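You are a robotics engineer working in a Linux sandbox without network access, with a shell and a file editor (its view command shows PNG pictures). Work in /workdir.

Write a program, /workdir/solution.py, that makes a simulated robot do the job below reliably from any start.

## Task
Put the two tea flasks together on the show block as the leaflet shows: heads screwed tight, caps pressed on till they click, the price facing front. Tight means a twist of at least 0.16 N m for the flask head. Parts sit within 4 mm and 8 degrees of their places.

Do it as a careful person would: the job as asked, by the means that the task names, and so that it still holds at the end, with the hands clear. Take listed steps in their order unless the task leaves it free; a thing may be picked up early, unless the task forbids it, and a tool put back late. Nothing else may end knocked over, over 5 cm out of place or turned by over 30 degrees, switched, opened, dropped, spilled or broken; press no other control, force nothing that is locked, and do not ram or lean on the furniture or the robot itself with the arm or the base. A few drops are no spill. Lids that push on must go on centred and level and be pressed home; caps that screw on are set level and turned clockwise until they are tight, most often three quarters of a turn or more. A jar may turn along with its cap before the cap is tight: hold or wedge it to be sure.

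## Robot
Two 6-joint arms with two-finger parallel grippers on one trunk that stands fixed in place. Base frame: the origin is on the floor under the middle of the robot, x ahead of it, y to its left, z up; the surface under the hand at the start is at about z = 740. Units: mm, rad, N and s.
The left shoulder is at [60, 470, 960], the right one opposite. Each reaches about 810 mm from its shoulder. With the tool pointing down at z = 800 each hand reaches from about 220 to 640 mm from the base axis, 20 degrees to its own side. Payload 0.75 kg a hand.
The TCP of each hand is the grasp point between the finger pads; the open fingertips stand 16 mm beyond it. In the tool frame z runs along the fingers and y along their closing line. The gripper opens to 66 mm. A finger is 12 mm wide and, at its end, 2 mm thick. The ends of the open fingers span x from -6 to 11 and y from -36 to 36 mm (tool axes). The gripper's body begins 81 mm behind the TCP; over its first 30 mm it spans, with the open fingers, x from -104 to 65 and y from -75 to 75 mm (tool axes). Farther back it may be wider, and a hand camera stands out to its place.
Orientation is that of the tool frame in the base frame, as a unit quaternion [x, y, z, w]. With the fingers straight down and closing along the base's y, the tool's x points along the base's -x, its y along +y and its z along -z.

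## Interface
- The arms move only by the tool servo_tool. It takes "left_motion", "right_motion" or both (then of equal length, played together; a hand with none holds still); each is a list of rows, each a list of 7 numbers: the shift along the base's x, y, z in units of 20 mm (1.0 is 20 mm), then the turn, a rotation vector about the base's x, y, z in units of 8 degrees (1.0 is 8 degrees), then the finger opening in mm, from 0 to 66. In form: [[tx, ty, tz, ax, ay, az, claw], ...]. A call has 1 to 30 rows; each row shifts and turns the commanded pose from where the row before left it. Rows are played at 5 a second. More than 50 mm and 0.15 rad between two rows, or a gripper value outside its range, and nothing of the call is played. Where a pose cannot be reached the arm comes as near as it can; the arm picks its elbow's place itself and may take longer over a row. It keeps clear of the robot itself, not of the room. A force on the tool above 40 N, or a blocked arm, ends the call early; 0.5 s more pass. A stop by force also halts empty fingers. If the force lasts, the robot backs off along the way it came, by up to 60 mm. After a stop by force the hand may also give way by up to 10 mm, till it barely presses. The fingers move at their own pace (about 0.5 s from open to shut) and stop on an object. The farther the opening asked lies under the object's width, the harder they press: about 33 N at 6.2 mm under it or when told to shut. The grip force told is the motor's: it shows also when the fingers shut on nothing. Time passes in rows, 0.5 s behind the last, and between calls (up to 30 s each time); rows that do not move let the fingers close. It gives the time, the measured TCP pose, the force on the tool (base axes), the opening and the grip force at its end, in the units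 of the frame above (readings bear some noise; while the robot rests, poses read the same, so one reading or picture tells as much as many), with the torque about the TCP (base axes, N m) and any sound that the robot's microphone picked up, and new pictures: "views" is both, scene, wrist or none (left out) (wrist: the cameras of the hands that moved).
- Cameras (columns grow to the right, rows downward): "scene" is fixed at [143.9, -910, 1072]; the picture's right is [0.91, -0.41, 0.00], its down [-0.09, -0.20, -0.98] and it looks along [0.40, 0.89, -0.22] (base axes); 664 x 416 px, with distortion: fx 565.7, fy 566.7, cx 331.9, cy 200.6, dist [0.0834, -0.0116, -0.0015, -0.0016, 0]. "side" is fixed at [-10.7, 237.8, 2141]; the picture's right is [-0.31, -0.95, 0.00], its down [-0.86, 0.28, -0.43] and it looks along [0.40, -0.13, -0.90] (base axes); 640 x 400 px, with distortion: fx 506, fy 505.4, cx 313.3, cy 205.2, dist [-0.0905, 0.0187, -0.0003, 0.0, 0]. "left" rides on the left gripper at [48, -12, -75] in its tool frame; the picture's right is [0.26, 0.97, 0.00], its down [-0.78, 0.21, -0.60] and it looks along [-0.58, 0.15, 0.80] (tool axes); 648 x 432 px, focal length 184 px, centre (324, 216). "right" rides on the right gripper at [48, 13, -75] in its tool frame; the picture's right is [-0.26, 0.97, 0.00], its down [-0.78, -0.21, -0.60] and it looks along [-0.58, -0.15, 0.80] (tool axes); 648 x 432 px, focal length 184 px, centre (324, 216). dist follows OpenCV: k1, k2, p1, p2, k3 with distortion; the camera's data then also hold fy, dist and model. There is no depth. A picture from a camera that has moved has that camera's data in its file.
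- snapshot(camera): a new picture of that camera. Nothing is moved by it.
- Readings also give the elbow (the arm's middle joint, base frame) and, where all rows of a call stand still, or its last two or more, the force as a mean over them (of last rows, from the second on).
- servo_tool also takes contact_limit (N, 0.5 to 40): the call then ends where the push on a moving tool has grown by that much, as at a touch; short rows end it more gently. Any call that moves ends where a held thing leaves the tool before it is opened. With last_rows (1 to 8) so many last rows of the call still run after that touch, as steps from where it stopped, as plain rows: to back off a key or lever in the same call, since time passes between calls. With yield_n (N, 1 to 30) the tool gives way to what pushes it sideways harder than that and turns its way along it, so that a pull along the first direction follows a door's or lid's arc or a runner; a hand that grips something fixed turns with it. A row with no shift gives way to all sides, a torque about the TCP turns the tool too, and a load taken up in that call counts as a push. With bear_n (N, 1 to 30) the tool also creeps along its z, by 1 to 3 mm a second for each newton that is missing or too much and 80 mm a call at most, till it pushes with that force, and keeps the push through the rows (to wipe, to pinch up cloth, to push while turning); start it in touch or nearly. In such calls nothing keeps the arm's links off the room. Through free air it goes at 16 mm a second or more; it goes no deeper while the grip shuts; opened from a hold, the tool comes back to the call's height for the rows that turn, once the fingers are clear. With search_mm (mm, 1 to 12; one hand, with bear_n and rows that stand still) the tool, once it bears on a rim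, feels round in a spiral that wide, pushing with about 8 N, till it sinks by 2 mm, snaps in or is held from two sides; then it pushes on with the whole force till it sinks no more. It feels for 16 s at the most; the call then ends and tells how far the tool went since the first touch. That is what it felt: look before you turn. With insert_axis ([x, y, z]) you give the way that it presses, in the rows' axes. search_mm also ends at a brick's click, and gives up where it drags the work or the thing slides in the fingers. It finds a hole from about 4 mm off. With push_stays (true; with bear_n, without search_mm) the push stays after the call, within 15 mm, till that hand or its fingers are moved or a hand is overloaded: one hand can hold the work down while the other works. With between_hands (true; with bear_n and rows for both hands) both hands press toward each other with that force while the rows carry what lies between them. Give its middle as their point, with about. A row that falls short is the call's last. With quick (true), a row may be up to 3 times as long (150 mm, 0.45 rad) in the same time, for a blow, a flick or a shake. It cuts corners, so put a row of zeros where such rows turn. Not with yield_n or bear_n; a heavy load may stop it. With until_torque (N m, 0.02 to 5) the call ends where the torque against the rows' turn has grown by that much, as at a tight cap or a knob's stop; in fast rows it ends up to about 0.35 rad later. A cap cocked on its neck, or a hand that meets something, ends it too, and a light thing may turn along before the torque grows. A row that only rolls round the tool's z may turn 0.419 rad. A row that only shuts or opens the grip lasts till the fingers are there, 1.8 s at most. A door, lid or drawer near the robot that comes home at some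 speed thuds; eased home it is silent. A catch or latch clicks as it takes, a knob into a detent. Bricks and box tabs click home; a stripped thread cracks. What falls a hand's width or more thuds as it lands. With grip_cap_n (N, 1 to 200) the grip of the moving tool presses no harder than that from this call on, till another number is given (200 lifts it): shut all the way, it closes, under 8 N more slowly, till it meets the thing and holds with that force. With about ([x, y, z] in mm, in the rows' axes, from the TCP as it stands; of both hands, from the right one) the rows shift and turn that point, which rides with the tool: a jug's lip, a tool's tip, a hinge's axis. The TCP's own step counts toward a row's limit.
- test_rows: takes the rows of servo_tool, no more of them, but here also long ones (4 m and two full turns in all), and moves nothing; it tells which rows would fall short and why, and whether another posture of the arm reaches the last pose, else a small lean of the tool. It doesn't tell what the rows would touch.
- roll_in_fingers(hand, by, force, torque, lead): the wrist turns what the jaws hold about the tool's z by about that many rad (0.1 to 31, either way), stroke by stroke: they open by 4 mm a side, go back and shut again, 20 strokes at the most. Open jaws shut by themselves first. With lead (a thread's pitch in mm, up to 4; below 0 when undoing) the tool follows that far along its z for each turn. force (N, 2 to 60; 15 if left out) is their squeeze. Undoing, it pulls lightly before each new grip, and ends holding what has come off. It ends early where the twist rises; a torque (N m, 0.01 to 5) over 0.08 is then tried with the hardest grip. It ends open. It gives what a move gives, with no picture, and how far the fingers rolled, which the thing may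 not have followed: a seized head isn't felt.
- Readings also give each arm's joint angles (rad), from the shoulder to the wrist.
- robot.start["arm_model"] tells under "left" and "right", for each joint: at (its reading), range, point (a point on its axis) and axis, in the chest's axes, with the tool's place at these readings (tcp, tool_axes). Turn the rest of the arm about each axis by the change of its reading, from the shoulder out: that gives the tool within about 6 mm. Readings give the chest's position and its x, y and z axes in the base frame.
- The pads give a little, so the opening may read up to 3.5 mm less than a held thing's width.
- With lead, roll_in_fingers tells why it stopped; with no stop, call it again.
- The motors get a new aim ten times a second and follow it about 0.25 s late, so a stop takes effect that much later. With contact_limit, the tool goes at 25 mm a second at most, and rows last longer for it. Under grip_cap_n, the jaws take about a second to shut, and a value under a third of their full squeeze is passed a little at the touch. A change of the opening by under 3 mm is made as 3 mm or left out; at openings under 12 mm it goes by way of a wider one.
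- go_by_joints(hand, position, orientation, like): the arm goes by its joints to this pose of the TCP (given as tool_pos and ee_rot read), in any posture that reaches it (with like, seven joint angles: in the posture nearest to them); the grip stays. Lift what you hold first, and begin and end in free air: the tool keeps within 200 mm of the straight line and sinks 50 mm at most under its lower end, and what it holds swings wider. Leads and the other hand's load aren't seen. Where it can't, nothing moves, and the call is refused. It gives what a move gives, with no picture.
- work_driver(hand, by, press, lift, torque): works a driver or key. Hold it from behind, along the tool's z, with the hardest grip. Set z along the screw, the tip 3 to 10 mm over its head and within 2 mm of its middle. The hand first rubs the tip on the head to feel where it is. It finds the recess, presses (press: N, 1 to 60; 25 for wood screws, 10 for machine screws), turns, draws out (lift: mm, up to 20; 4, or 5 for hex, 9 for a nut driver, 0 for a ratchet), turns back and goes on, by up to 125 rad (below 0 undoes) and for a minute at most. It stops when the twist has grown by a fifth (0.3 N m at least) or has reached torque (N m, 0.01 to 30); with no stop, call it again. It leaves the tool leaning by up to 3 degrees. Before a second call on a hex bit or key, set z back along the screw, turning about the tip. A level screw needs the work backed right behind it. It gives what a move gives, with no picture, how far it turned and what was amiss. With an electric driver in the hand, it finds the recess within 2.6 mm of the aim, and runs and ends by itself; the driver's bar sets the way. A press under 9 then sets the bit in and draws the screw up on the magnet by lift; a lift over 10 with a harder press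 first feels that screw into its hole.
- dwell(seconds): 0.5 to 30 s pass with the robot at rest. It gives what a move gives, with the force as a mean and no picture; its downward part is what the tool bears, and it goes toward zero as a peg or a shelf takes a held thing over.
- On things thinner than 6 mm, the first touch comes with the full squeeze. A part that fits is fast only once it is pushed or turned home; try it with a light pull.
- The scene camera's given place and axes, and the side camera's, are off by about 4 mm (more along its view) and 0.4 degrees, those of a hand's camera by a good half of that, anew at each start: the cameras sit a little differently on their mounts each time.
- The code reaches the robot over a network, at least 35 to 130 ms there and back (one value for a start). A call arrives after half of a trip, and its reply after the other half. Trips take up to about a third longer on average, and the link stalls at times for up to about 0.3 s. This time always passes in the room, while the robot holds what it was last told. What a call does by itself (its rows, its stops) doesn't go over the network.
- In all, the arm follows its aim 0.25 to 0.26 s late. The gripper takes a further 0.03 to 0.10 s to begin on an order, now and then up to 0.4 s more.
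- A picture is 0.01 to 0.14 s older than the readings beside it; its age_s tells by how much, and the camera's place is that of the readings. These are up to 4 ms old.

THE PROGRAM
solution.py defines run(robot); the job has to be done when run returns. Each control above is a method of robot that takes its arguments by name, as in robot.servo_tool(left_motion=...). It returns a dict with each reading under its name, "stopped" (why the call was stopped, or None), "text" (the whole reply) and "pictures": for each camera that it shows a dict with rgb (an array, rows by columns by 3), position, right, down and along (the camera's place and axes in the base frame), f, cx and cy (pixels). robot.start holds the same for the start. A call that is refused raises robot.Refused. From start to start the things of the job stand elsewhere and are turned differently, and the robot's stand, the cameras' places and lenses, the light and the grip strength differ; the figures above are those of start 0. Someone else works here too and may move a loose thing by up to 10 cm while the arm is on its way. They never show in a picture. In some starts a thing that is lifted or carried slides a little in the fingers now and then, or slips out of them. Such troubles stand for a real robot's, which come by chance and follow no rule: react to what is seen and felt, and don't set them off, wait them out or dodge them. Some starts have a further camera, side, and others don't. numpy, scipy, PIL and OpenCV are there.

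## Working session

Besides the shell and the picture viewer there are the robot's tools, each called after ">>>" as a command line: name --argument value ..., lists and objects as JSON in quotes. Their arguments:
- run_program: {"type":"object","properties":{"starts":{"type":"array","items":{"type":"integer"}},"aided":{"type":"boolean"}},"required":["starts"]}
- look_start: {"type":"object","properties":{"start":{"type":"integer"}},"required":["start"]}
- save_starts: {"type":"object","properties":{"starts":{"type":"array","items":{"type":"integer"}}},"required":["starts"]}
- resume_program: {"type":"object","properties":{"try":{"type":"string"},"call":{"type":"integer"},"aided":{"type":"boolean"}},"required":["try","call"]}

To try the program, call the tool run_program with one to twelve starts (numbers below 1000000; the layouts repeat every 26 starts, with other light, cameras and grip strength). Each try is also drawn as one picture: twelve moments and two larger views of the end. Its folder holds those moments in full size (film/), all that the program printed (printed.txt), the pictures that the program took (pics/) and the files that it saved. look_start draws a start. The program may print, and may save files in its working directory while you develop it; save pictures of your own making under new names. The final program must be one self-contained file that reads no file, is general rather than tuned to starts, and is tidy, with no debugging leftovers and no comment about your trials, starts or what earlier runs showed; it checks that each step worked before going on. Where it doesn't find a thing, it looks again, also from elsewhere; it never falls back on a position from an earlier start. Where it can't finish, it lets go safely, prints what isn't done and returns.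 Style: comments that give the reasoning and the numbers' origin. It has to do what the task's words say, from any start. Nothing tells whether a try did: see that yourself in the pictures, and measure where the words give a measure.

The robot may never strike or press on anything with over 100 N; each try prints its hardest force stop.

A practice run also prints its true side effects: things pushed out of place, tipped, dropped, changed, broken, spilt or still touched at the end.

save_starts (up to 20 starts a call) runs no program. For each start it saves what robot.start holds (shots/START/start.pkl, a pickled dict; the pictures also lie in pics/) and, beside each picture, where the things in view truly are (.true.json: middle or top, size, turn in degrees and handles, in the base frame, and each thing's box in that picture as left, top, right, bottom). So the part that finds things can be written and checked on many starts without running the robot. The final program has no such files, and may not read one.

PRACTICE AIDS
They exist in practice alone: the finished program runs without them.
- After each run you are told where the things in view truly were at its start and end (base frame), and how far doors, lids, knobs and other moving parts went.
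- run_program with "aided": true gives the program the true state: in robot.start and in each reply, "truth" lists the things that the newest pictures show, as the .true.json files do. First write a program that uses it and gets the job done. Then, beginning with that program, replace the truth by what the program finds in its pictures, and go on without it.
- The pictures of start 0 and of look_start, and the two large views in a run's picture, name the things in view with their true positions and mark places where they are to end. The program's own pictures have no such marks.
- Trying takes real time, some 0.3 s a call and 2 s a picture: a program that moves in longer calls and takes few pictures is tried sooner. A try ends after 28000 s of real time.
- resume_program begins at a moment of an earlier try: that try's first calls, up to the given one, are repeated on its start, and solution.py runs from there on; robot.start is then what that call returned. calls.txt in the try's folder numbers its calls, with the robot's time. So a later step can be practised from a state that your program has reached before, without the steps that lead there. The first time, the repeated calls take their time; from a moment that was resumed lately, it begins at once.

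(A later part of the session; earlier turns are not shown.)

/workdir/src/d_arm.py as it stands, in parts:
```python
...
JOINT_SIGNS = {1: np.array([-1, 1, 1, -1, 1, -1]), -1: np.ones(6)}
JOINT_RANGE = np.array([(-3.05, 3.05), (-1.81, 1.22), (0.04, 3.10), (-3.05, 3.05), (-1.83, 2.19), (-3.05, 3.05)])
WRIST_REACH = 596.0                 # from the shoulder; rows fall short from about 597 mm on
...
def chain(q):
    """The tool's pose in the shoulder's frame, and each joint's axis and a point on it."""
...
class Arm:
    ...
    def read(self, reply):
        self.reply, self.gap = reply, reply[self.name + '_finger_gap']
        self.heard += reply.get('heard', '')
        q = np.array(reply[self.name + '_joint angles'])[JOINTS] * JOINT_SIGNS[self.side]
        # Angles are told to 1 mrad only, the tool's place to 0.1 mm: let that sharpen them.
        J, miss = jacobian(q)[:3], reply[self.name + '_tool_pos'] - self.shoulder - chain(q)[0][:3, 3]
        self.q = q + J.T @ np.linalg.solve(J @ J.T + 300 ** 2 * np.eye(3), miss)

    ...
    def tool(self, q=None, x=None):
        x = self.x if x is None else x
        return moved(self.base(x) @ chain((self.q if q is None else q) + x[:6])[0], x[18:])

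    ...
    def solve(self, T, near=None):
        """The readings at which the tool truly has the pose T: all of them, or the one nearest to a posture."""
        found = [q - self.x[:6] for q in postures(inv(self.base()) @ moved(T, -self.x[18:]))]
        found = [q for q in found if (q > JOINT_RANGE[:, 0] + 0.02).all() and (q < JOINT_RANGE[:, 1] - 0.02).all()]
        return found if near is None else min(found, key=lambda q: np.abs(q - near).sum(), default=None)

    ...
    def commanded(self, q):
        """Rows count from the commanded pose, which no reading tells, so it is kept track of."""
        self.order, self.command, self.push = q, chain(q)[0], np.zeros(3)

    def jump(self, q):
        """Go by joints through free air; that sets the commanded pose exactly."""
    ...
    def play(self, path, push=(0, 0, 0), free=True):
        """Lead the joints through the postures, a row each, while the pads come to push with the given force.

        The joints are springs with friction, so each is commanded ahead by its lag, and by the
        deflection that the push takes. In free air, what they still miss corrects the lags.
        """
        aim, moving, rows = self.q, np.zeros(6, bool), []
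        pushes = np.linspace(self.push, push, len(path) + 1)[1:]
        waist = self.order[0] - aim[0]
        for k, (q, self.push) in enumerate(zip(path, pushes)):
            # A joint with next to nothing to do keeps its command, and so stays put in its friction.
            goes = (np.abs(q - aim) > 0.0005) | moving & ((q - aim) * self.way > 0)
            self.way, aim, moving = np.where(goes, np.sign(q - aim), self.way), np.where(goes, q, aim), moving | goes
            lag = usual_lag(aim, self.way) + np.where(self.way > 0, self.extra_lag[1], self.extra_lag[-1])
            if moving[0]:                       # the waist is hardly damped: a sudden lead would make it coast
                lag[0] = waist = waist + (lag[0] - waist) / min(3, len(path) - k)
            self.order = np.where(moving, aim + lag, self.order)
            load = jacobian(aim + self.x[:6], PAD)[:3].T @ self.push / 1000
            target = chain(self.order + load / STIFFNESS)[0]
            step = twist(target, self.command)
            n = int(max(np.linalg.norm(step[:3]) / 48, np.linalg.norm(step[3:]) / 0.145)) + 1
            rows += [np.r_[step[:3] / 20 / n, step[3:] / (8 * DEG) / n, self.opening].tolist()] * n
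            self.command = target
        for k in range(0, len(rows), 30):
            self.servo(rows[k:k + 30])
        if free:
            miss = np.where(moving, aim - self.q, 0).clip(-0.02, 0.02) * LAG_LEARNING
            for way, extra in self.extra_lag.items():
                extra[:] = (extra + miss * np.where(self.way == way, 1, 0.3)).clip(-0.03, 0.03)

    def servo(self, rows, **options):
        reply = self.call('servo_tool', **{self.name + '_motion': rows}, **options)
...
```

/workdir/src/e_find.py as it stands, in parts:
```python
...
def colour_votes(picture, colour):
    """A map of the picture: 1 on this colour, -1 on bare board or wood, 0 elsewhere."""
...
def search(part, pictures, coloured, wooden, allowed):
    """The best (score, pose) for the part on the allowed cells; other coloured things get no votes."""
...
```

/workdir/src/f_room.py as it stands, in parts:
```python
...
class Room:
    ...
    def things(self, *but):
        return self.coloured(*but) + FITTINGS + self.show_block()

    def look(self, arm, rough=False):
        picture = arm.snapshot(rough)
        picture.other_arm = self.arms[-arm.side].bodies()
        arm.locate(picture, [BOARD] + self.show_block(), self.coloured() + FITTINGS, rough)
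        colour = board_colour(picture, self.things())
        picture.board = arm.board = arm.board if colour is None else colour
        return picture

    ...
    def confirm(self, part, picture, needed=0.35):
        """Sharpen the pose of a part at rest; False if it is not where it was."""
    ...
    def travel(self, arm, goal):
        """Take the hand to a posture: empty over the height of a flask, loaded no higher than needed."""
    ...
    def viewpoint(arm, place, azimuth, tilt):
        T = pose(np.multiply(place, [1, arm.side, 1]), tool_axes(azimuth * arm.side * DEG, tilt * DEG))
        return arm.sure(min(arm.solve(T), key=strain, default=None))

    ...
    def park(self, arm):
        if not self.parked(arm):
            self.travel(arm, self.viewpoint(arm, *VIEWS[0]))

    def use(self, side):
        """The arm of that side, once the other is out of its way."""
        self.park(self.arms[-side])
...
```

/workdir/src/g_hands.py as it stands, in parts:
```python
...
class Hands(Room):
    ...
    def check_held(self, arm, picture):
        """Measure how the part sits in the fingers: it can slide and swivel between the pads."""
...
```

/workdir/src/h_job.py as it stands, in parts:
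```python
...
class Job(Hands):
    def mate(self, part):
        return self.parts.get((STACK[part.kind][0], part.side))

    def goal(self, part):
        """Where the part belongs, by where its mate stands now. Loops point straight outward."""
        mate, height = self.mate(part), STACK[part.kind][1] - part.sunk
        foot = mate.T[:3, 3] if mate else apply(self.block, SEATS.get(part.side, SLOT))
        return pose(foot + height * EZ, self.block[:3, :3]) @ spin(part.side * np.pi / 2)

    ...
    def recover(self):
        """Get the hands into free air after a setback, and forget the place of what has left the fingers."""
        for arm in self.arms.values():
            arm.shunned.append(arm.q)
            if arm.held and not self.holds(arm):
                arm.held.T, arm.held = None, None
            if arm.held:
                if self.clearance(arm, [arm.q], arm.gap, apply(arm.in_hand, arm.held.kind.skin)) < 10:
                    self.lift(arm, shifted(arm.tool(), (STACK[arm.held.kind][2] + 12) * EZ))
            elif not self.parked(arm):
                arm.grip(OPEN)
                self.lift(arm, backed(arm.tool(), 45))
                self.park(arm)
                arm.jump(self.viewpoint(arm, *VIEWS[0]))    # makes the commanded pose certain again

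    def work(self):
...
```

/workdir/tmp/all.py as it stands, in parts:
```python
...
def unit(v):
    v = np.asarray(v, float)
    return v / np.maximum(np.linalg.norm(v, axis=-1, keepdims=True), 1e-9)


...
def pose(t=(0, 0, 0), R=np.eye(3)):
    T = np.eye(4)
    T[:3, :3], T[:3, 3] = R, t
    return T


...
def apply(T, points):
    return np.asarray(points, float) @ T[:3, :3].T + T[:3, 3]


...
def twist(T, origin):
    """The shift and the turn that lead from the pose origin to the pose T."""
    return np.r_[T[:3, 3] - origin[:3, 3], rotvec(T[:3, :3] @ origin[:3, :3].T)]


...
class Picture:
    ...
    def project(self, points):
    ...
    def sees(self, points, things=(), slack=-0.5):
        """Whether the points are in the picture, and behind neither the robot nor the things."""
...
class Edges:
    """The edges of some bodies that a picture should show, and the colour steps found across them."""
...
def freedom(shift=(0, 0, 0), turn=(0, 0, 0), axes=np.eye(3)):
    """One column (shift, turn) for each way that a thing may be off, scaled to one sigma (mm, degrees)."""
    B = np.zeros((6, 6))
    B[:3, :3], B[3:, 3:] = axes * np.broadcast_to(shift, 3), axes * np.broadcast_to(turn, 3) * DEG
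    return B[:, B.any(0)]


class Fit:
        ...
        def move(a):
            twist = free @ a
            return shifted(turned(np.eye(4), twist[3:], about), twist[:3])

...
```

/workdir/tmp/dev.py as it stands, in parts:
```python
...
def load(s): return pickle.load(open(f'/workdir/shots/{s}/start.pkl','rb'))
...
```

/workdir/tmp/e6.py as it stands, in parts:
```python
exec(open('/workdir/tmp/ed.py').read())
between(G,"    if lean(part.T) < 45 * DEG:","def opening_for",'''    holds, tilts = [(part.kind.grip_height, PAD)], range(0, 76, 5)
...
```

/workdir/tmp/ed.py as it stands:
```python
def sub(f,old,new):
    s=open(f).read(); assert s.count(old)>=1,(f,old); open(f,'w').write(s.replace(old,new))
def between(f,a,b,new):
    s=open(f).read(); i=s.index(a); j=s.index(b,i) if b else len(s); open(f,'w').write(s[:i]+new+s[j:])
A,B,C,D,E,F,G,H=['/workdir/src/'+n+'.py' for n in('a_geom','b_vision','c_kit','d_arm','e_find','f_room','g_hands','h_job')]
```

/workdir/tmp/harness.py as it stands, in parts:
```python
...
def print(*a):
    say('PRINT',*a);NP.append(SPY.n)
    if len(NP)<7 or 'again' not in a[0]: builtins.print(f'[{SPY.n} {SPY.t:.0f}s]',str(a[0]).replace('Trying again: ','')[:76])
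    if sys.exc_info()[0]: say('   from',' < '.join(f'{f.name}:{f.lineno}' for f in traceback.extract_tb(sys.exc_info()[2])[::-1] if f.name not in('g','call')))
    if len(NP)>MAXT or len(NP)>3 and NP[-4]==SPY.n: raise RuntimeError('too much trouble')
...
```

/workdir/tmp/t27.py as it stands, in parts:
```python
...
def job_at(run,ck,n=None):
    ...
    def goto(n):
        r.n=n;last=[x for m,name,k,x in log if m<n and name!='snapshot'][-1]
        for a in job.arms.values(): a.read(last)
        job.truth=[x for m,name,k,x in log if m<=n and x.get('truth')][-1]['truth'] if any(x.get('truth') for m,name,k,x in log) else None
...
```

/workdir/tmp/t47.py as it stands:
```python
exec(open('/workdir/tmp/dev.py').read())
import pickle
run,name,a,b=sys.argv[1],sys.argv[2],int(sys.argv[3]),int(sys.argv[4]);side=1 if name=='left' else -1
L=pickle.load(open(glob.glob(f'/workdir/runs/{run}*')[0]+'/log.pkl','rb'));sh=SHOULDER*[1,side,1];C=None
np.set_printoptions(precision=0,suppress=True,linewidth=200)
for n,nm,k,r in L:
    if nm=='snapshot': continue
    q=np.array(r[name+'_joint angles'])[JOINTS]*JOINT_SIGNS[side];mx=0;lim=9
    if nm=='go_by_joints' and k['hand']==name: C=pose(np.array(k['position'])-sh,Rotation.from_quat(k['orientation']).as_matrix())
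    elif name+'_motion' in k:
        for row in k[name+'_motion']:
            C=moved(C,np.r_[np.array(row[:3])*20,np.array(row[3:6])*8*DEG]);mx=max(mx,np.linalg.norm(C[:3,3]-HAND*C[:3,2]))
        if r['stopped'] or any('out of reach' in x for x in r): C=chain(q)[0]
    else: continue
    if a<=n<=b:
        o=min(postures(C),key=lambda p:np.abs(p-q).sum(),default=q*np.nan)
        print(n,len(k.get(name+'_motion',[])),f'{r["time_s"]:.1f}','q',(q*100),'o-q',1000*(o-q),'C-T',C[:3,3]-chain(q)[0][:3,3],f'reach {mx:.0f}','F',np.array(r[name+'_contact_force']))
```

```bash
cd /workdir; cat > tmp/ins.py <<'E'
import re,glob,sys,collections
out=collections.defaultdict(list)
for f in sorted(glob.glob(f'/workdir/runs/{sys.argv[1]}*/dev.txt')):
    cur=None
    for l in open(f):
        m=re.search(r"== (?:(left|right) )?([a-z ]+?) +\['",l)
        if m: cur=(m[2],f.split('start')[1].split('/')[0]+(m[1] or ' ')[0]);seq=[];first=None;continue
        if cur is None: continue
        if ' rest ' in l: 
            e=re.search(r'e-t \[(.*?)\]',l);first=None
            if seq and e: 
                d=[float(x) for x in seq[-1][3].split()];r=[float(x) for x in e[1].split()];first=((d[0]-r[0])**2+(d[1]-r[1])**2)**.5
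            seq=[]
        m=re.search(r'held .*e-t \[(.*?)\] tilt (\d+)/(\d+).* z(\d+)',l)
        if m: seq.append((m[4],m[2],m[3],m[1]))
        if 'seated' in l or 'PRINT' in l:
            s=' '.join(f'{z[1:]}:{a}/{b}' for z,a,b,_ in seq)
            out[cur[0]].append(f"{cur[1]}{'' if first is None else f'({first:.1f})'} {s}{'' if 'True' in l else ' X'}");cur=None
for k,v in out.items():
    if k in sys.argv[2:] or len(sys.argv)<3: print(k.upper(),' | '.join(v))
E
python3 tmp/ins.py 030 flask "carry ring" strainer head cap
```

```text
FLASK 100l(0.8) 79:0/1 64:0/1 | 100r(0.6) 83:0/1 80:0/1 68:1/1 66:0/1 | 103l(0.7) 79:0/0 64:0/0 | 103r(0.4) 81:0/0 64:0/0 | 79l(0.5) 77:0/0 64:0/0 | 79r(1.6) 79:0/0 64:0/0 | 83l(1.0) 80:0/0 65:0/1 | 83r(0.8) 81:1/0 77:0/0 66:1/0 | 84l(0.4) 79:0/0 64:0/0 | 84r(0.9) 78:0/0 64:0/0 | 86l(0.4) 81:1/1 69:1/1 | 86r(0.7) 79:0/0 64:0/0 | 87l(0.5) 80:0/1 64:0/1 | 87r(0.6) 79:0/0 64:0/0 | 88l(0.9) 81:0/0 65:1/0 | 88r(0.9) 79:0/0 65:0/0 | 89l(0.5) 79:0/0 64:0/0 | 89r(0.7) 78:0/1 64:0/0 | 93l(2.9) 85:1/1 72:0/1 64:1/1 | 93r(1.3) 78:0/0 64:0/0 | 98l(0.1) 77:0/0 64:0/0 | 98r(0.5) 78:0/0 64:0/1 | 99l(0.8) 80:0/0 64:0/0 | 99r(0.7) 77:1/0 64:1/1
CARRY RING 100l(0.9) 86:0/1 75:0/0 | 100r(1.3) 87:0/1 76:0/1 | 103l(0.7) 85:0/1 79:0/1 | 103r(1.7) 89:0/0 76:0/0 | 79l(0.5) 85:1/1 75:0/1 | 79r(3.9) 88:1/5 88:1/5 75:3/5 | 83l(1.3) 85:1/0 77:1/1 | 83r(0.6) 85:1/0 77:0/1 | 84l(0.4) 86:0/0 75:0/0 | 84r(1.8) 81:5/5 75:4/5 | 86l(1.5) 84:0/0 75:0/0 | 86r(1.2) 80:6/7 75:1/1 | 87l(0.9) 85:1/1 75:1/0 | 87r(0.9) 88:0/0 78:0/0 | 88l(1.3) 89:0/0 76:1/0 | 88r(1.3) 82:1/0 75:0/0 | 89l(0.8) 83:0/1 75:0/0 | 89r(0.5) 86:1/1 75:1/0 | 98l(0.7) 87:1/0 76:1/0 | 98r(1.7) 89:1/0 79:1/1 | 99l(0.4) 81:1/1 75:0/0 | 99r(0.4) 87:0/0 76:0/0
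STRAINER 100l(0.1) 88:1/1 57:1/1 | 100r(1.2) 89:0/0 56:5/5 | 103l(0.5) 87:0/1 55:0/1 | 103r 88:0/0 58:0/0 | 79l(1.3) 84:0/1 54:0/1 | 79r(1.0) 89:0/0 88:1/0 58:0/1 | 83l(1.7) 87:0/1 59:1/1 | 83r(1.6) 82:2/3 53:4/4 | 84l(0.6) 83:1/1 55:1/1 | 84r(0.6) 85:0/1 56:1/1 | 87l(1.7) 84:1/1 55:1/1 | 87r(1.5) 88:1/0 56:1/0 | 88l(0.6) 88:0/1 58:0/1 | 88r(0.7) 87:1/0 56:1/0 | 89l(0.5) 86:0/0 54:0/1 | 89r(1.9) 92:1/2 86:0/1 61:1/1 | 98l  X | 98l(1.9) 89:0/1 58:0/0 | 98r(0.2) 90:1/1 86:0/1 57:1/1 | 99l(1.2) 87:1/1 56:1/1 | 99r(0.8) 88:0/1 56:1/1
HEAD 100l(0.9) 95:0/0 87:0/1 | 100r(1.3) 96:1/0 87:2/3 | 103l(1.2) 91:0/1 88:0/0 | 103r(3.2) 96:2/1 88:1/1 | 79l(2.0) 98:2/4 97:2/5 86:5/10 85:5/10 | 79l(1.5) 97:0/0 90:0/0 | 79r(1.7) 94:1/0 88:0/0 | 83l(1.7) 93:0/0 88:0/0 | 83r(2.0) 97:3/4 91:6/6 86:5/6 | 84l(0.4) 94:0/0 88:0/0 | 84r(1.8) 94:0/1 88:1/0 | 87l(1.4) 95:1/1 94:2/2 94:1/2 88:1/1 | 87r(2.1) 02:1/1 92:5/6 87:5/5 | 88l(1.6) 94:1/2 87:2/2 | 88r(1.5) 95:0/0 87:3/3 | 89l(1.0) 94:1/0 88:1/1 | 89r(3.3) 02:1/0 02:1/0 02:1/0 X | 89r(4.1) 91:1/1 87:3/1 X | 89r(2.1) 93:1/0 88:1/1 | 98l(2.3) 94:2/1 87:1/1 | 98r(1.8) 92:0/0 88:0/0 | 99l(1.7) 96:1/1 87:1/2 | 99r(1.5) 92:0/0 88:0/0
CAP 100l(0.6) 16:0/2 14:0/2 13:0/2 | 100r(1.0) 18:1/2 13:1/1 13:1/1 | 103l(0.4) 11:1/1 11:0/1 | 103r(1.4) 14:1/2 09:1/2 | 79l(0.6) 12:0/0 10:1/0 | 79r(1.6) 18:3/4 16:6/7 17:7/7 X | 79r(1.4) 18:3/4 17:4/5 15:9/10 X | 79r(0.7) 20:1/0 20:0/1 20:0/1 X | 79r  X | 79r  X | 79r  X | 79r  X | 79r  X | 79r  X | 83l(0.9) 16:0/1 15:0/1 10:0/1 | 83r(1.8) 15:1/1 10:0/1 | 84l  X | 84l(0.6) 15:0/2 11:0/2 | 84r(1.5) 14:0/1 10:0/1 | 87l(1.2) 11:1/1 09:1/1 | 87r(1.2) 14:1/1 10:1/1 | 88l(0.6) 13:0/1 10:1/1 | 88r(0.3) 11:1/1 11:0/1 | 89l(0.6) 12:0/1 10:0/1 | 89r(1.5) 11:1/1 10:1/1 | 98l(0.8) 13:3/1 10:1/1 | 98r(1.6) 12:1/1 10:1/1 | 99l(0.6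) 17:1/2 11:1/2 09:1/2 | 99r(0.6) 11:1/0 10:1/1
```

```bash
cd /workdir; cat > tmp/t50.py <<'E'
exec(open('/workdir/tmp/t27.py').read().split("if __name__")[0])
import re
from multiprocessing import Pool
NAMES={'flask boot':BOOT,'tea flask':FLASK,'carry ring':RING,'tea strainer':STRAINER,'flask head':HEAD,'spout cap':CAP,'price sign':SIGN}
def err(job,part,T=None):
    c=apply(part.T if T is None else T,part.kind.height/2*EZ+(10.5*EX if part.kind is RING else 0))
    o=[np.array(t['centre'])-job.KIT for t in job.truth if NAMES.get(t['name']) is part.kind]
    return (c-min(o,key=lambda p:np.linalg.norm(p-c)))[:2]
def case(a):
    run,ck,ns=a;job=job_at(run,ck);arm=next(x for x in job.arms.values() if x.held);part=arm.held;mate=job.mate(part);out=[]
    for n in ns:
        job.goto(n);p=job.look(arm)
        try: job.check_held(arm,p)
        except Trouble: continue
        job.things();eh=err(job,part)
        stack=[x for x in job.parts.values() if x.placed and x.side==part.side]
        cnt=[len(Edges(p,[x],job.things(x),1).points) for x in stack]
        res=[np.linalg.norm(eh-err(job,mate))]
        for sel in ([mate],[x for x in stack if x.kind is RING],[x for x in stack if x.kind is STRAINER],stack,[x for x in stack if x.kind is not RING]):
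            if not sel: res.append(np.nan);continue
            f=Fit([p],sel,job.things(*sel),mate.middle,freedom((2.5,2.5,0.7)),((8,True),(3,False)))
            res.append(np.linalg.norm(eh-err(job,mate,f.move@mate.T)))
        job.confirm(mate,p);res.append(np.linalg.norm(eh-err(job,mate)))
        out.append((run[-3:],n,cnt,np.array(res)))
    return out
if __name__=='__main__':
    cs=[]
    for f in sorted(glob.glob('/workdir/runs/030*/dev.txt')):
        cur=None
        for l in open(f):
            n=int(l[1:].split()[0]) if l[0]=='[' else 0
            if re.search(r"== (left|right) "+sys.argv[1]+r" +\['",l): cur=(f.split('/')[-2],n,[]);cs.append(cur)
            elif '==' in l: cur=None
            elif cur and ' rest ' in l and n not in cur[2]: cur[2].append(n)
    R=Pool(4).map(case,[c for c in cs if c[2]])
    np.set_printoptions(precision=1,suppress=True)
    for o in R: print(*o[-1])
    print('none mate ring strainer stack noring confirm')
    for k in (0,-1): A=np.array([o[k][3] for o in R]);print(np.sqrt(np.nanmean(A**2,0)).round(2),np.nanmax(A,0))
E
nproc; time python3 tmp/t50.py head
```

```text
2
100 305 [59, 50, 145, 14] [0.9 1.2 1.9 0.9 2.  1.6 1.1]
100 457 [3, 36, 175, 24] [1.3 1.6 2.3 0.9 2.1 1.3 1.3]
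103 347 [49, 50, 151, 18] [1.1 1.3 1.2 0.9 1.2 0.7 1.3]
103 516 [0, 29, 182, 21] [2.9 2.2 2.6 1.3 2.4 1.9 2.9]
t79 289 [0, 29, 177, 48] [2.1 1.3 1.8 1.6 1.5 1.4 2.1]
t79 370 [0, 17, 209, 85] [1.5 0.9 1.3 2.6 2.  1.3 1.5]
t79 602 [63, 53, 152, 18] [2.2 1.9 1.  1.1 0.9 1.1 1.8]
t83 298 [8, 43, 176, 26] [1.7 1.8 1.7 0.8 1.6 1.6 1.8]
t83 465 [55, 52, 150, 17] [1.9 2.  1.5 1.3 1.6 1.8 2. ]
t84 286 [62, 50, 150, 9] [0.3 0.5 0.3 0.4 0.3 0.2 0.4]
t84 471 [3, 33, 159, 68] [1.8 1.9 2.7 1.4 2.5 1.6 1.8]
t87 285 [0, 34, 178, 30] [1.5 2.7 3.  0.9 2.8 2.1 1.5]
t87 478 [41, 51, 149, 17] [2.1 2.2 2.5 0.8 2.4 3.4 2.1]
t88 321 [0, 29, 177, 0] [1.6 2.3 2.6 1.6 2.4 1.3 1.6]
t88 502 [32, 48, 160, 20] [1.5 1.6 2.4 0.3 2.4 0.8 1.6]
t89 309 [52, 54, 149, 18] [0.9 1.1 0.9 0.4 0.9 0.6 0.9]
t89 492 [1, 31, 175, 28] [3.1 2.6 2.2 1.7 2.  2.1 3.1]
t89 510 [0, 31, 175, 48] [4.1 3.2 3.7 3.6 3.5 4.1 4.1]
t89 535 [0, 28, 175, 30] [2.  3.3 2.6 2.9 2.9 3.2 2. ]
t98 321 [0, 21, 186, 94] [2.  1.7 1.4 1.4 1.8 1.6 2. ]
t98 537 [6, 43, 175, 17] [1.8 2.2 3.4 1.5 3.2 2.  2.1]
t99 247 [17, 48, 167, 19] [1.8 1.8 2.1 1.2 2.  1.4 1.7]
t99 390 [20, 47, 159, 20] [1.4 1.4 2.3 0.3 2.1 0.9 1.4]
none mate ring strainer stack noring confirm
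[1.9 2.  2.1 1.6 1.9 1.7 1.9] [3.3 2.9 3.1 2.8 2.9 3.3 3.3]
[2.  2.  2.2 1.5 2.1 1.9 2. ] [4.1 3.3 3.7 3.6 3.5 4.1 4.1]
real	0m7.314s
user	0m13.044s
sys	0m0.734s
```

```bash
cd /workdir; cat > tmp/t51.py <<'E'
exec(open('/workdir/tmp/t50.py').read().split("def case")[0])
def err3(job,part,T=None):
    c=apply(part.T if T is None else T,part.kind.height/2*EZ+(10.5*EX if part.kind is RING else 0))
    o=[np.array(t['centre'])-job.KIT for t in job.truth if NAMES.get(t['name']) is part.kind]
    return (c-min(o,key=lambda p:np.linalg.norm(p-c)))
def case(a):
    run,ck,ns=a;job=job_at(run,ck);arm=next(x for x in job.arms.values() if x.held);part=arm.held;mate=job.mate(part);out=[]
    for n in ns:
        job.goto(n);p=job.look(arm)
        try: job.check_held(arm,p)
        except Trouble: continue
        job.things();fw=unit((part.middle-p.eye)*[1,1,0]);A=np.array([fw,np.cross(EZ,fw)*arm.side,EZ])
        stack=[x for x in job.parts.values() if x.placed and x.side==part.side];res=[A@err3(job,part)]
        for sel in ([mate],[x for x in stack if x.kind is RING],[x for x in stack if x.kind is STRAINER]):
            if not sel: res.append([np.nan]*3);continue
            f=Fit([p],sel,job.things(*sel),mate.middle,freedom((2.5,2.5,0.7)),((8,True),(3,False)))
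            res.append(A@err3(job,sel[0],f.move@sel[0].T))
        job.confirm(mate,p);res.append(A@err3(job,mate))
        out.append((run[-3:],n,np.array(res),p.support,np.arccos(-arm.tool()[2,2])/DEG))
    return out
def cases(kind,runs='030'):
    cs=[]
    for f in sorted(glob.glob(f'/workdir/runs/{runs}*/dev.txt')):
        cur=None
        for l in open(f):
            n=int(l[1:].split()[0]) if l[0]=='[' else 0
            if re.search(r"== (left|right) "+kind+r" +\['",l): cur=(f.split('/')[-2],n,[]);cs.append(cur)
            elif '==' in l: cur=None
            elif cur and ' rest ' in l and n not in cur[2]: cur[2].append(n)
    return [c for c in cs if c[2] and os.path.exists(f'/workdir/runs/{c[0]}/log.pkl')]
if __name__=='__main__' and 't51' in sys.argv[0]:
  np.set_printoptions(precision=1,suppress=True,linewidth=200)
  for kind in sys.argv[1:]:
    R=[o for o in Pool(2).map(case,cases(kind)) if o]
    if len(sys.argv)==2:
        for o in R: x=o[-1];print(x[0],x[1],*x[2],f'{x[3]:.2f} {x[4]:.0f}')
    A=np.array([o[-1][2] for o in R]);print(kind,'held mate ring strainer confirm\n mean',*np.nanmean(A,0),'\n std ',*np.nanstd(A,0))
    D=A[:,:1]-A[:,1:];print(' rel mean',*np.nanmean(D,0),'\n rel std ',*np.nanstd(D,0))
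E
python3 tmp/t51.py head flask "carry ring" strainer cap 2>&1 | grep -v Warn | grep -v "^  "
```

```text
Traceback (most recent call last):
NameError: name 'os' is not defined. Did you mean: 'cs'? Or did you forget to import 'os'?
```

```bash
cd /workdir; sed -i '1a import os' tmp/t51.py; python3 tmp/t51.py head flask "carry ring" strainer cap 2>&1 | grep -v Warn | grep -v "^  "
```

```text
head held mate ring strainer confirm
 mean [-1.6  1.  -0.6] [ 0.2  0.5 -0.8] [ 0.7  0.2 -2.6] [-1.   0.7 -1.3] [-0.2  0.4 -0.8] 
 std  [1.3 1.5 0.7] [1.  1.3 3.7] [1.3 1.4 3.5] [1.1 1.5 3.5] [1.1 1.1 3.7]
 rel mean [-1.7  0.5  0.1] [-2.3  0.8  2. ] [-0.6  0.4  0.7] [-1.4  0.6  0.2] 
 rel std  [0.7 0.5 4. ] [0.6 0.3 3.8] [0.6 0.6 3.8] [1.  0.7 4. ]
flask held mate ring strainer confirm
 mean [-0.4  0.  -1.1] [-0.7 -0.1 -0.3] [nan nan nan] [nan nan nan] [-0.7 -0.  -0.1] 
 std  [1.1 0.9 0.8] [1.  1.  0.3] [nan nan nan] [nan nan nan] [1. 1. 0.]
 rel mean [ 0.4  0.1 -0.8] [nan nan nan] [nan nan nan] [ 0.3  0.1 -1. ] 
 rel std  [0.5 0.5 0.8] [nan nan nan] [nan nan nan] [0.5 0.5 0.8]
carry ring held mate ring strainer confirm
 mean [ 0.1 -0.  -1.5] [-0.5  0.1 -0.7] [nan nan nan] [nan nan nan] [-0.3  0.1  0. ] 
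 std  [1.5 1.1 0.6] [1.1 1.  0.5] [nan nan nan] [nan nan nan] [1.1 1.  0. ]
 rel mean [ 0.7 -0.1 -0.8] [nan nan nan] [nan nan nan] [ 0.4 -0.1 -1.5] 
 rel std  [1.1 0.6 0.5] [nan nan nan] [nan nan nan] [1.  0.6 0.6]
strainer held mate ring strainer confirm
 mean [-1.1  0.4 -1. ] [-0.5  0.  -0.2] [ 0.3 -0.2 -1.7] [nan nan nan] [-0.3  0.2  0. ] 
 std  [1.  1.4 0.5] [1.4 1.2 0.2] [1.  1.4 0.5] [nan nan nan] [1.3 1.3 0. ]
 rel mean [-0.6  0.4 -0.8] [-1.4  0.6  0.6] [nan nan nan] [-0.8  0.2 -1. ] 
 rel std  [1.  0.7 0.5] [0.7 0.4 0.8] [nan nan nan] [1.  0.6 0.5]
cap held mate ring strainer confirm
 mean [-0.8  0.3 -0.9] [-1.5  0.2 -0. ] [-0.  -0.3 -1. ] [-1.7  0.4 -0.4] [-1.5  0.2 -0.2] 
 std  [0.8 1.1 0.4] [1.  1.  0.5] [0.9 1.  0.5] [1.2 1.1 0. ] [1. 1. 0.]
 rel mean [ 0.7  0.1 -0.8] [-0.8  0.6  0.2] [ 0.9 -0.1 -0.5] [ 0.7  0.1 -0.7] 
 rel std  [0.6 0.5 0.4] [0.7 0.5 0.6] [1.1 0.7 0.4] [0.6 0.5 0.4]
```

```bash
cd /workdir; python3 - <<'E'
exec(open('/workdir/tmp/ed.py').read())
s=open(C).read()
s=s.replace('25.85','26.2').replace('27.3,','27.15,').replace('20.1,','20.2,').replace('17.05','17.1')
open(C,'w').write(s)
E
sed -i 's/np.nanmean/np.nanmedian/g' tmp/t51.py; python3 tmp/t51.py head "carry ring" strainer cap 2>&1 | grep -v Warn | grep -v "^  "; python3 -c "
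import json,glob
for t in json.load(open(glob.glob('/workdir/start0/pics/*side.true.json')[0] if glob.glob('/workdir/start0/pics/*side.true.json') else glob.glob('/workdir/shots/*/pics/*side.true.json')[0])): print(t['name'],t.get('size'),end='; ')" 2>&1 | cut -c1-900
```

```text
head held mate ring strainer confirm
 mean [-0.6  1.  -1. ] [ 0.3  0.7 -0. ] [ 0.5  0.4 -1.7] [-0.9  0.6 -0.5] [0.1 0.6 0. ] 
 std  [1.3 1.5 0.6] [1.  1.3 3.7] [1.2 1.4 3.6] [1.1 1.4 3.6] [1.1 1.1 3.7]
 rel mean [-0.9  0.4 -1. ] [-0.9  0.9  0.7] [ 0.1  0.1 -0.2] [-0.7  0.6 -1. ] 
 rel std  [0.6 0.4 4. ] [0.6 0.3 3.9] [0.7 0.6 3.9] [1.  0.7 4. ]
carry ring held mate ring strainer confirm
 mean [ 0.   0.2 -1.4] [-0.7  0.  -0.8] [nan nan nan] [nan nan nan] [-0.3 -0.   0. ] 
 std  [1.5 1.1 0.6] [1.1 1.  0.5] [nan nan nan] [nan nan nan] [1.1 1.  0. ]
 rel mean [ 0.6 -0.1 -0.7] [nan nan nan] [nan nan nan] [ 0.2 -0.2 -1.4] 
 rel std  [1.1 0.6 0.5] [nan nan nan] [nan nan nan] [1.1 0.6 0.6]
strainer held mate ring strainer confirm
 mean [-0.8  0.2 -1.2] [ 0.1 -0.  -0.3] [ 0.1 -0.3 -1.4] [nan nan nan] [0.1 0.1 0. ] 
 std  [1.  1.4 0.5] [1.4 1.2 0.2] [0.9 1.4 0.5] [nan nan nan] [1.4 1.2 0. ]
 rel mean [-0.7  0.4 -0.9] [-1.1  0.6  0.4] [nan nan nan] [-0.6  0.1 -1.2] 
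 rel std  [1.  0.7 0.5] [0.5 0.4 0.6] [nan nan nan] [1.  0.6 0.5]
cap held mate ring strainer confirm
 mean [-0.7  0.4 -0.9] [-0.8  0.  -0.8] [-0.6 -0.2 -0.7] [-0.8  0.4 -0.4] [-0.8  0.  -0.2] 
 std  [0.8 1.1 0.4] [0.9 1.  0.5] [1.3 1.1 0.6] [1.3 1.1 0. ] [1. 1. 0.]
 rel mean [ 0.   0.2 -0.3] [-0.2  0.6  0. ] [ 0.2 -0.1 -0.5] [-0.1  0.3 -0.7] 
 rel std  [0.6 0.5 0.4] [1.1 0.5 0.8] [1.1 0.7 0.4] [0.6 0.5 0.4]
Traceback (most recent call last):
  File "<string>", line 3, in <module>
    for t in json.load(open(glob.glob('/workdir/start0/pics/*side.true.json')[0] if glob.glob('/workdir/start0/pics/*side.true.json') else glob.glob('/workdir/shots/*/pics/*side.true.json')[0])): print(t['name'],t.get('size'),end='; ')
                                                                                                                                                                                                          ~^^^^^^^^
TypeError: string indices must be integers, not 'str'
```

```bash
cd /workdir; sed -i 's/26\.2/26.3/g; s/20\.2,/20.25,/g' src/c_kit.py; cat > tmp/t52.py <<'E'
exec(open('/workdir/tmp/t51.py').read().split("if __name__=='__main__' and")[0])
import pickle
np.set_printoptions(precision=1,suppress=True,linewidth=200)
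for kind in ('flask','carry ring','strainer','head','cap'):
    D=[]
    for run,ck,ns in cases(kind,sys.argv[1]):
        L=pickle.load(open(f'/workdir/runs/{run}/log.pkl','rb'));st=pickle.load(open(f'/workdir/runs/{run}/ck/{ck}.pkl','rb'))
        side=next(s for s,a in st['arms'].items() if a['held']);a=st['arms'][side];name=a['name'];foot=a['in_hand'][:3,3]
        sn=[n for n,nm,k,r in L if nm=='snapshot' and n>ns[-1]]
        if not sn: continue
        nxt=sn[0]
        def T(n):
            r=[r for m,nm,k,r in L if m<n and nm!='snapshot'][-1];q=np.array(r[name+'_joint angles'])[JOINTS]*JOINT_SIGNS[side]
            return pose(r[name+'_tool_pos'],chain(q)[0][:3,:3]),q
        if nxt-ns[-1]!=2: continue
        (T0,q0),(T1,q1)=T(ns[-1]),T(nxt);d=apply(T1,foot)-apply(T0,foot);fw=unit((T0[:3,3]-SHOULDER*[1,side,1])*[1,1,0])
        D.append([d@fw,d@np.cross(EZ,fw),d[2],twist(T1,T0)[3:]@np.cross(EZ,fw)/DEG])
    D=np.array(D);print(kind,len(D),'median',np.median(D,0),'std',D.std(0),'fw',np.sort(D[:,0]))
E
python3 tmp/t52.py 030
```

```text
flask 19 median [ -0.1  -0.1 -13.2  -0.1] std [0.9 0.7 1.6 0.2] fw [-1.1 -1.  -1.  -0.7 -0.5 -0.4 -0.2 -0.2 -0.1 -0.1 -0.   0.6  0.6  0.9  0.9  1.1  1.2  1.3  1.8]
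carry ring 18 median [ -0.1  -0.  -13.1   0.1] std [0.7 0.5 2.4 0.2] fw [-1.3 -0.9 -0.8 -0.7 -0.6 -0.6 -0.6 -0.2 -0.1 -0.1  0.3  0.5  0.5  0.5  0.5  0.6  0.7  1.1]
strainer 14 median [  0.1  -0.  -14.   -0. ] std [0.8 0.7 2.4 0.3] fw [-1.  -0.9 -0.5 -0.5 -0.4 -0.3 -0.   0.2  0.3  0.7  0.7  0.8  1.4  1.7]
head 21 median [  0.3   0.1 -11.8  -0.1] std [1.1 0.7 3.3 0.4] fw [-1.3 -0.6 -0.4 -0.4 -0.4 -0.3 -0.3 -0.1 -0.   0.3  0.3  0.3  0.6  0.7  0.8  0.8  1.1  2.1  2.4  2.6  2.9]
cap 15 median [ -0.1   0.3 -11.9  -0.2] std [0.7 0.7 2.4 0.2] fw [-1.4 -1.  -0.9 -0.9 -0.3 -0.3 -0.1 -0.1  0.   0.1  0.2  0.7  0.8  0.8  1.4]
```

```bash
cd /workdir; cat > tmp/t53.py <<'E'
exec(open('/workdir/tmp/t51.py').read().split("if __name__=='__main__' and")[0])
import pickle
def one(d):
    run=d.split('/')[-1];out=[]
    if not os.path.exists(d+'/log.pkl'): return out
    L=pickle.load(open(d+'/log.pkl','rb'));sn=[(n,k['camera']) for n,nm,k,r in L if nm=='snapshot']
    for ck in sorted(int(os.path.basename(f)[:-4]) for f in glob.glob(d+'/ck/*.pkl')):
        nx=[s for s in sn if s[0]>ck]
        if not nx: continue
        n,cam=nx[0];job=job_at(run,ck,n);arm=job.arms[1 if cam=='left' else -1];p=job.look(arm)
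        for part in job.parts.values():
            if part.T is None or np.linalg.norm(part.middle-p.eye)>400: continue
            try:
                if np.linalg.norm(err3(job,part))>4: continue
            except ValueError: continue
            pts=apply(part.T,part.kind.inside);v=p.at(colour_votes(p,part.colour),p.project(pts[p.sees(pts,job.things(part))]))
            if len(v)>40: out.append((part.kind.name,part.colour,v.clip(0).mean(),-v.clip(None,0).mean(),run[-3:],n))
    return out
if __name__=='__main__':
    R=sum(Pool(2).map(one,sorted(glob.glob('/workdir/runs/030_start*'))),[])
    for key in sorted({r[:2] for r in R}):
        A=np.array([r[2:4] for r in R if r[:2]==key]);print(key,len(A),'own pct 0,2,10,50',np.percentile(A[:,0],[0,2,10,50]).round(2),'bare',np.percentile(A[:,1],[50,90,100]).round(2))
    job=job_at('030_start79',284,302);arm=job.arms[1];h=arm.held;arm.held=None
    for n in (302,304,318,328):
        job.goto(n);p=job.look(arm);h.T=job.goal(h);pts=apply(h.T,h.kind.inside);v=p.at(colour_votes(p,'black'),p.project(pts[p.sees(pts,job.things(h))]));print(n,len(v),v.clip(0).mean(),v.clip(None,0).mean())
E
time python3 tmp/t53.py
```

```text
('boot', 'black') 132 own pct 0,2,10,50 [0.88 0.9  0.95 0.99] bare [-0.    0.    0.06]
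('boot', 'green') 108 own pct 0,2,10,50 [0.26 0.33 0.4  0.72] bare [-0.    0.01  0.06]
('cap', 'yellow') 144 own pct 0,2,10,50 [0.84 0.89 0.95 0.99] bare [-0.    0.    0.02]
('carry ring', 'yellow') 276 own pct 0,2,10,50 [0.56 0.78 0.85 0.94] bare [-0.    0.03  0.13]
('flask', 'black') 185 own pct 0,2,10,50 [0.67 0.73 0.76 0.94] bare [0.   0.01 0.02]
('flask', 'green') 179 own pct 0,2,10,50 [0.05 0.56 0.77 0.92] bare [0.   0.   0.04]
('head', 'black') 84 own pct 0,2,10,50 [0.68 0.71 0.9  0.96] bare [-0.    0.01  0.03]
('head', 'green') 106 own pct 0,2,10,50 [0.61 0.84 0.95 0.98] bare [-0.   -0.    0.01]
('price sign', 'red') 42 own pct 0,2,10,50 [0.31 0.33 0.45 0.82] bare [-0.    0.01  0.05]
('strainer', 'steel') 122 own pct 0,2,10,50 [0.39 0.64 0.78 0.98] bare [-0.    0.1   0.58]
302 102 0.3063917 -0.010301777
304 93 0.121524274 -0.03359165
318 101 0.25997835 -0.0075804456
328 101 0.33539605 -0.015267249
real	0m38.253s
user	1m6.291s
sys	0m2.015s
```

```bash
cd /workdir; awk -F'[][ ]' '$2>=200' runs/030_start86/dev.txt | cut -c1-200 | grep -v "from" | head -24; cat tmp/t46.py | head -30; ls runs/030_start86/ck | sort -n | tr '\n' ' '
```

```text
[201 400s] == left strainer  [] pics 70
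[201 400s]  plan left left strainer to [-252.5  138.3  756.2] cost 15.0 tilt 129 world tilt 45 az -3 [-2.9 11.8  7.6  4.1  5.  -5.2]
[201 400s]  plan left left strainer to [ 16.3  57.4 851.6] cost 0.8 tilt 48 world tilt 38 az 60 [-5.6  6.8 17.7 -9.2  9.3 -9. ]
[201 400s]  plan left left strainer to [-240.   135.   756.2] cost 16.7 tilt 126 world tilt 43 az -4 [-2.4 11.8  7.5 -0.2  4.9 -2. ]
[201 400s]  plan left left strainer to [ 16.3  57.4 851.6] cost 1.0 tilt 48 world tilt 38 az 90 [ -6.2   5.4  20.9 -14.5   5.7  -8.5]
[201 400s]  plan left left strainer to [-215.   160.   756.2] cost 15.0 tilt 129 world tilt 45 az -3 [-2.9 11.8  7.6  4.1  5.  -5.2]
[201 400s]  plan left left strainer to [ 16.3  57.4 851.6] cost 2.8 tilt 78 world tilt 8 az -180 [-10.    5.8  17.8   1.5   7.6  20.6]
[201 400s]  plan left left strainer to [-218.3  172.5  756.2] cost 15.0 tilt 129 world tilt 45 az -3 [-2.9 11.8  7.6  4.1  5.  -5.2]
[201 400s]  plan left left strainer to [ 16.3  57.4 851.6] cost 2.4 tilt 78 world tilt 8 az -150 [-10.2   6.4  16.5   1.6   8.9  15.3]
[201 400s]  plan left left strainer to [-227.5  181.7  756.2] cost 15.2 tilt 129 world tilt 45 az -3 [-2.9 11.8  7.6  4.1  5.  -5.2]
[201 400s]  plan left left strainer to [ 16.3  57.4 851.6] cost 0.5 tilt 48 world tilt 38 az -120 [-11.7   9.6  11.8   5.   15.    7.9]
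[201 400s]  plan left left strainer to [-240.   185.   756.2] cost 15.1 tilt 129 world tilt 45 az -3 [-2.9 11.8  7.6  4.1  5.  -5.2]
[201 400s]  plan left left strainer to [ 16.3  57.4 851.6] cost 0.7 tilt 54 world tilt 32 az -90 [-10.5  10.7   8.9   2.5  17.    5.2]
[201 400s]  plan left left strainer to [-252.5  181.7  756.2] cost 14.4 tilt 129 world tilt 45 az -3 [-2.9 11.8  7.6  4.1  5.  -5.2]
[201 400s]  plan left left strainer to [ 16.3  57.4 851.6] cost 2.2 tilt 66 world tilt 20 az -60 [-9.2  9.7 10.4  0.2 15.1  1.5]
[201 400s]  plan left left strainer to [-165.   280.   764.2] cost 14.9 tilt 129 world tilt 45 az -3 [-2.9 11.8  7.6  4.1  5.  -5.2]
[201 400s]  plan left left strainer to [ 16.3  57.4 851.6] cost 0.7 tilt 54 world tilt 32 az 0 [-4.3 10.7  8.7 -2.4 17.5 -3.6]
[201 400s]  plan left left strainer to [-161.7  267.5  764.2] cost 15.2 tilt 129 world tilt 45 az -3 [-2.9 11.8  7.6  4.1  5.  -5.2]
[201 400s]  plan left left strainer to [ 16.3  57.4 851.6] cost 0.5 tilt 48 world tilt 38 az 30 [-3.   9.7 11.2 -4.8 15.7 -6.5]
[201 400s]  plan left left strainer to [-152.5  258.3  764.2] cost 15.0 tilt 129 world tilt 45 az -3 [-2.9 11.8  7.6  4.1  5.  -5.2]
[201 400s]  plan left left strainer to [ 16.3  57.4 851.6] cost 0.6 tilt 48 world tilt 38 az 60 [-2.2  7.7 15.4 -7.1 12.  -8.3]
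[201 400s]  plan left left strainer to [-140.   255.   764.2] cost 15.0 tilt 129 world tilt 45 az -3 [-2.9 11.8  7.6  4.1  5.  -5.2]
[201 400s]  plan left left strainer to [ 16.3  57.4 851.6] cost 0.8 tilt 48 world tilt 38 az 90 [ -2.1   6.   19.2 -10.5   8.1  -9.2]
[201 400s]  plan left left strainer to [-127.5  258.3  764.2] cost 17.9 tilt 126 world tilt 43 az -4 [-2.4 11.8  7.5 -0.2  4.9 -2. ]
exec(open('/workdir/tmp/t30.py').read().split("if sys.argv")[0])
rng=np.random.default_rng(0)
for s,c,az in ((34,(771,298),5),(36,(775,-310),0),(48,(778,350),6),(48,(771,358),-10)):
    job=layout(s);side=int(np.sign(c[1]));p=job.parts[STRAINER,side];arm=job.arms[side];upto(job,p)
    print(p.middle+job.K,heading(p.T[:3,2])/DEG)
    p.T=pose(np.r_[np.subtract(c,job.K[:2]),740],rot(az*DEG*EZ))@attitudes(STRAINER)[1][0]
    for k in range(5):
        arm.x=rng.normal(size=24)*Arm.DOUBT*(k>0);arm.x[18:]=0;arm.x[6:8]*=.7;arm.q=job.viewpoint(arm,*VIEWS[0])
        o=[]
        for G in grasps(p):
            st=job.stances(arm,p,p.T,G,False)
            for cost,T,q in st:
                cr=job.crowding(arm,p,T,q) if cost<40 else None
                if cr is not None: o.append((round(cost+cr,1),round(apply(G,PAD)[2]),round(np.arccos(-G[2,2])/DEG),round((T@G)[2,1],2),round(q[1],2),round(10-10*(cr/3)**.5,1)))
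        print(s,arm.x[:6]/DEG,arm.x[6:9],len(o),[tuple(map(float,x)) for x in sorted(o)[:2]])
20.pkl 34.pkl 44.pkl 55.pkl 74.pkl 85.pkl 98.pkl 109.pkl 120.pkl 134.pkl 150.pkl 166.pkl 178.pkl 194.pkl 201.pkl 213.pkl 219.pkl 230.pkl 236.pkl 242.pkl 248.pkl 254.pkl 260.pkl 266.pkl 272.pkl 278.pkl 
```

```bash
cd /workdir; for f in runs/02[0-9]_*/dev.txt runs/030_*/dev.txt; do grep -B3 -A3 "left the tool; the commanded pose is now the measured one \[" $f | grep "left the tool.*\[\|from\|held\|plan" | cut -c1-150 | sed "s|^|${f:5:13} |" | sed 's/servo_tool stopped in//; s/the held thing left the tool; the commanded pose is now the measured one//' | grep -v PRINT; done | head -40; grep -h "spot.*True" runs/030_start84/dev.txt runs/030_start89/dev.txt | grep -v "^\[20 " | cut -c1-120
```

```text
027_start26/d [72 118s]  held  0.69/1 gap 57.7 pad [ 0.1 -0.  21.4] e-t [ 2.9 -2.5 -1.1] tilt 0/0 z767
027_start26/d [73 124s]    !  row 18 (right hand):  []
027_start26/d [73 124s]    from servo:267 < play:256 < travel:180 < hover:193 < insert:69 < advance:292 < work:331
027_start41/d [519 1077s]    !  row 3 (right hand):  []
027_start41/d [519 1077s]    from servo:267 < grip:273 < pick:166 < fetch:48 < advance:299 < work:331
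030_start79/d [336 585s]    !  row 6 (left hand):  []
030_start79/d [336 585s]    from servo:272 < play:261 < lift:209 < pick:185 < fetch:57 < advance:345 < work:391
030_start84/d [30 65s]  held  0.80/1 gap 57.6 pad [ 0.8  0.  22.1] e-t [ 1.5  0.5 -1.6] tilt 1/0 z775
030_start84/d [31 68s]    !  row 8 (left hand):  []
030_start84/d [31 68s]    from servo:272 < play:261 < travel:199 < hover:217 < insert:134 < advance:339 < work:391
030_start89/d [248 416s]    !  row 9 (right hand):  []
030_start89/d [248 416s]    from servo:272 < play:261 < lift:209 < pick:185 < fetch:57 < advance:345 < work:391
[37 77s]  spot left boot True 0.78/1 e-t [ 0.2 -0.3 -0.2] tilt 0/0 z748
[441 740s]  spot right head True 0.71/1 e-t [ 0.3 -0.3  1. ] tilt 0/0 z748
[775 1306s]  spot price sign True 0.54/26 e-t [-15.5  10.6   9.3] tilt 0/90 yaw -11/-87 z772
[794 1359s]  spot price sign True 0.51/26 e-t [ 26.7 -23.1   9.8] tilt 0/90 yaw 7/-87 z772
[235 396s]  spot right strainer True 0.71/1 e-t [ 0.3 -0.5 -0.1] tilt 0/0 z748
[254 427s]  spot right strainer True 0.62/64 e-t [-7.3  3.4 -0.7] tilt 86/84 z738
```

```bash
cd /workdir; python3 - <<'E'
exec(open('/workdir/tmp/ed.py').read())
# drift
sub(D,'''        """Rows count from the commanded pose, which no reading tells, so it is kept track of."""''',
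'''        """Rows count from the commanded pose, which no reading tells, so it is kept track of.
        That drifts by some millimetres in a thousand rows, which is why the arm jumps now and then."""''')
sub(D,"miss = np.where(moving, aim - self.q, 0).clip(-0.02, 0.02) * LAG_LEARNING","miss = np.where(moving, aim - self.q, 0).clip(-0.03, 0.03) * LAG_LEARNING")
sub(D,".clip(-0.03, 0.03)\n\n    def servo",".clip(-0.07, 0.07)\n\n    def servo")
sub(D,'''        found = [q for q in found if (q > JOINT_RANGE[:, 0] + 0.02).all() and (q < JOINT_RANGE[:, 1] - 0.02).all()]''',
'''        found = [q for q in found if ((JOINT_RANGE[:, 0] < q) & (q < JOINT_RANGE[:, 1])).all()]''')
print(open(D).read().count('JOINT_RANGE'))
sub(F,'''            self.travel(arm, self.viewpoint(arm, *VIEWS[0]))

    def use''','''            self.travel(arm, self.viewpoint(arm, *VIEWS[0]))
            arm.jump(arm.order)

    def use''')
sub(H,'''(STACK[arm.held.kind][2] + 12) * EZ))
            elif''','''(STACK[arm.held.kind][2] + 12) * EZ))
                arm.jump(arm.order)
            elif''')
sub(H,'''                arm.jump(self.viewpoint(arm, *VIEWS[0]))    # makes the commanded pose certain again
''','')
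E
python3 - <<'E'
import pickle
s=pickle.load(open('/workdir/shots/34/start.pkl','rb')) if __import__('os').path.exists('/workdir/shots/34/start.pkl') else None
import glob
s=s or pickle.load(open(glob.glob('/workdir/shots/*/start.pkl')[0],'rb'))
for k in('left','right'): print([j['range'] for j in s['arm_model'][k]['joints']])
E
grep -h "out of reach" runs/030_start98/dev.txt | grep '!' | cut -c1-220; grep -A1 "no free way" runs/030_start84/dev.txt | head -4 | cut -c1-200; tail -22 runs/030_start84/dev.txt | head -8 | cut -c1-150
```

```text
3
[224 399s]    ! servo_tool None [('left hand out of reach, approached as far as the arm can', "row 9 (row 9: the arm can't take that pose from this posture; short by 10.0 mm and 0.017 rad)")]
[298 538s]    ! servo_tool None [('left hand out of reach, approached as far as the arm can', "row 24 (row 24: the arm can't take that pose from this posture; short by 4.0 mm and 0.052 rad)")]
[796 1365s] PRINT Trying again: no free way for the left hand.
[796 1365s]    from travel:200 < pick:168 < fetch:57 < advance:345 < work:391
--
[802 1379s] PRINT Trying again: no free way for the left hand.
    ~~~~~~~~~^^^^^^^^^^^^^^^^^
  File "/workdir/src/g_hands.py", line 168, in pick
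    self.travel(arm, arm.sure(arm.solve(clear_of(part, part.T @ G), q)))
    ~~~~~~~~~~~^^^^^^^^^^^^^^^^^^^^^^^^^^^^^^^^^^^^^^^^^^^^^^^^^^^^^^^^^
  File "/workdir/src/f_room.py", line 200, in travel
    raise Trouble(f'no free way for the {arm.name} hand')
<run_path>.Trouble: no free way for the left hand
Traceback (most recent call last):
  File "<stdin>", line 5, in <module>
KeyError: 'joints'
```

```bash
cd /workdir; python3 - <<'E'
import pickle,glob
s=pickle.load(open(glob.glob('/workdir/shots/*/start.pkl')[0],'rb'))
m=s['arm_model']['left'];print(m.keys() if isinstance(m,dict) else type(m))
for k in('left','right'):
    m=s['arm_model'][k];print([v['range'] for v in (m.values() if isinstance(m,dict) else m) if isinstance(v,dict) and 'range' in v] or [[j['range'] for j in v] for v in m.values() if isinstance(v,list) and isinstance(v[0],dict)])
E
python3 tmp/t47.py 030_start98 left 222 226; python3 tmp/t47.py 030_start98 left 296 300;grep -A2 "out of reach" runs/030_start98/dev.txt | grep "  from" | cut -c1-150
```

```text
dict_keys(['at', 'range', 'point', 'axis', 'slides', 'tcp', 'tool_axes'])
[]
[]
222 12 396.1 q [-46.  61. 177. -38. -25.  35.] o-q [  4. -47.  -4.  -3.   7.   8.] C-T [ 5. -1. 29.] reach 433 F [13. -5. -9.]
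224 30 398.9 q [-46.  46. 172.  17.  -0. -20.] o-q [ 0.  0. -0.  0. -0.  0.] C-T [0. 0. 0.] reach 579 F [-1.  1. -8.]
225 14 402.4 q [-65.  89.  69.  -6.  49.  12.] o-q [ -9.   5.  33.   9.  -5. -11.] C-T [ -6.  -3. -19.] reach 585 F [-24.  19.  -4.]
298 30 537.9 q [-13.  41. 167.  99.   1. -78.] o-q [ 0.  0.  0. -0.  0. -0.] C-T [0. 0. 0.] reach 451 F [-10.   3.   6.]
299 1 538.7 q [-13.  41. 166.  98.   1. -78.] o-q [-2. -2.  2.  9.  0. -7.] C-T [-1. -1.  0.] reach 449 F [-10.   3.   6.]
300 11 541.5 q [-13.  37. 166.  95.   1. -75.] o-q [ -5. -48.   5.  39.   5. -32.] C-T [-4. -2. 27.] reach 449 F [ 3.  1. -4.]
[224 399s]    from servo:272 < play:261 < travel:199 < hover:217 < insert:134 < advance:339 < work:391
[298 538s]    from servo:272 < play:261 < travel:199 < pick:168 < fetch:57 < advance:345 < work:391
```

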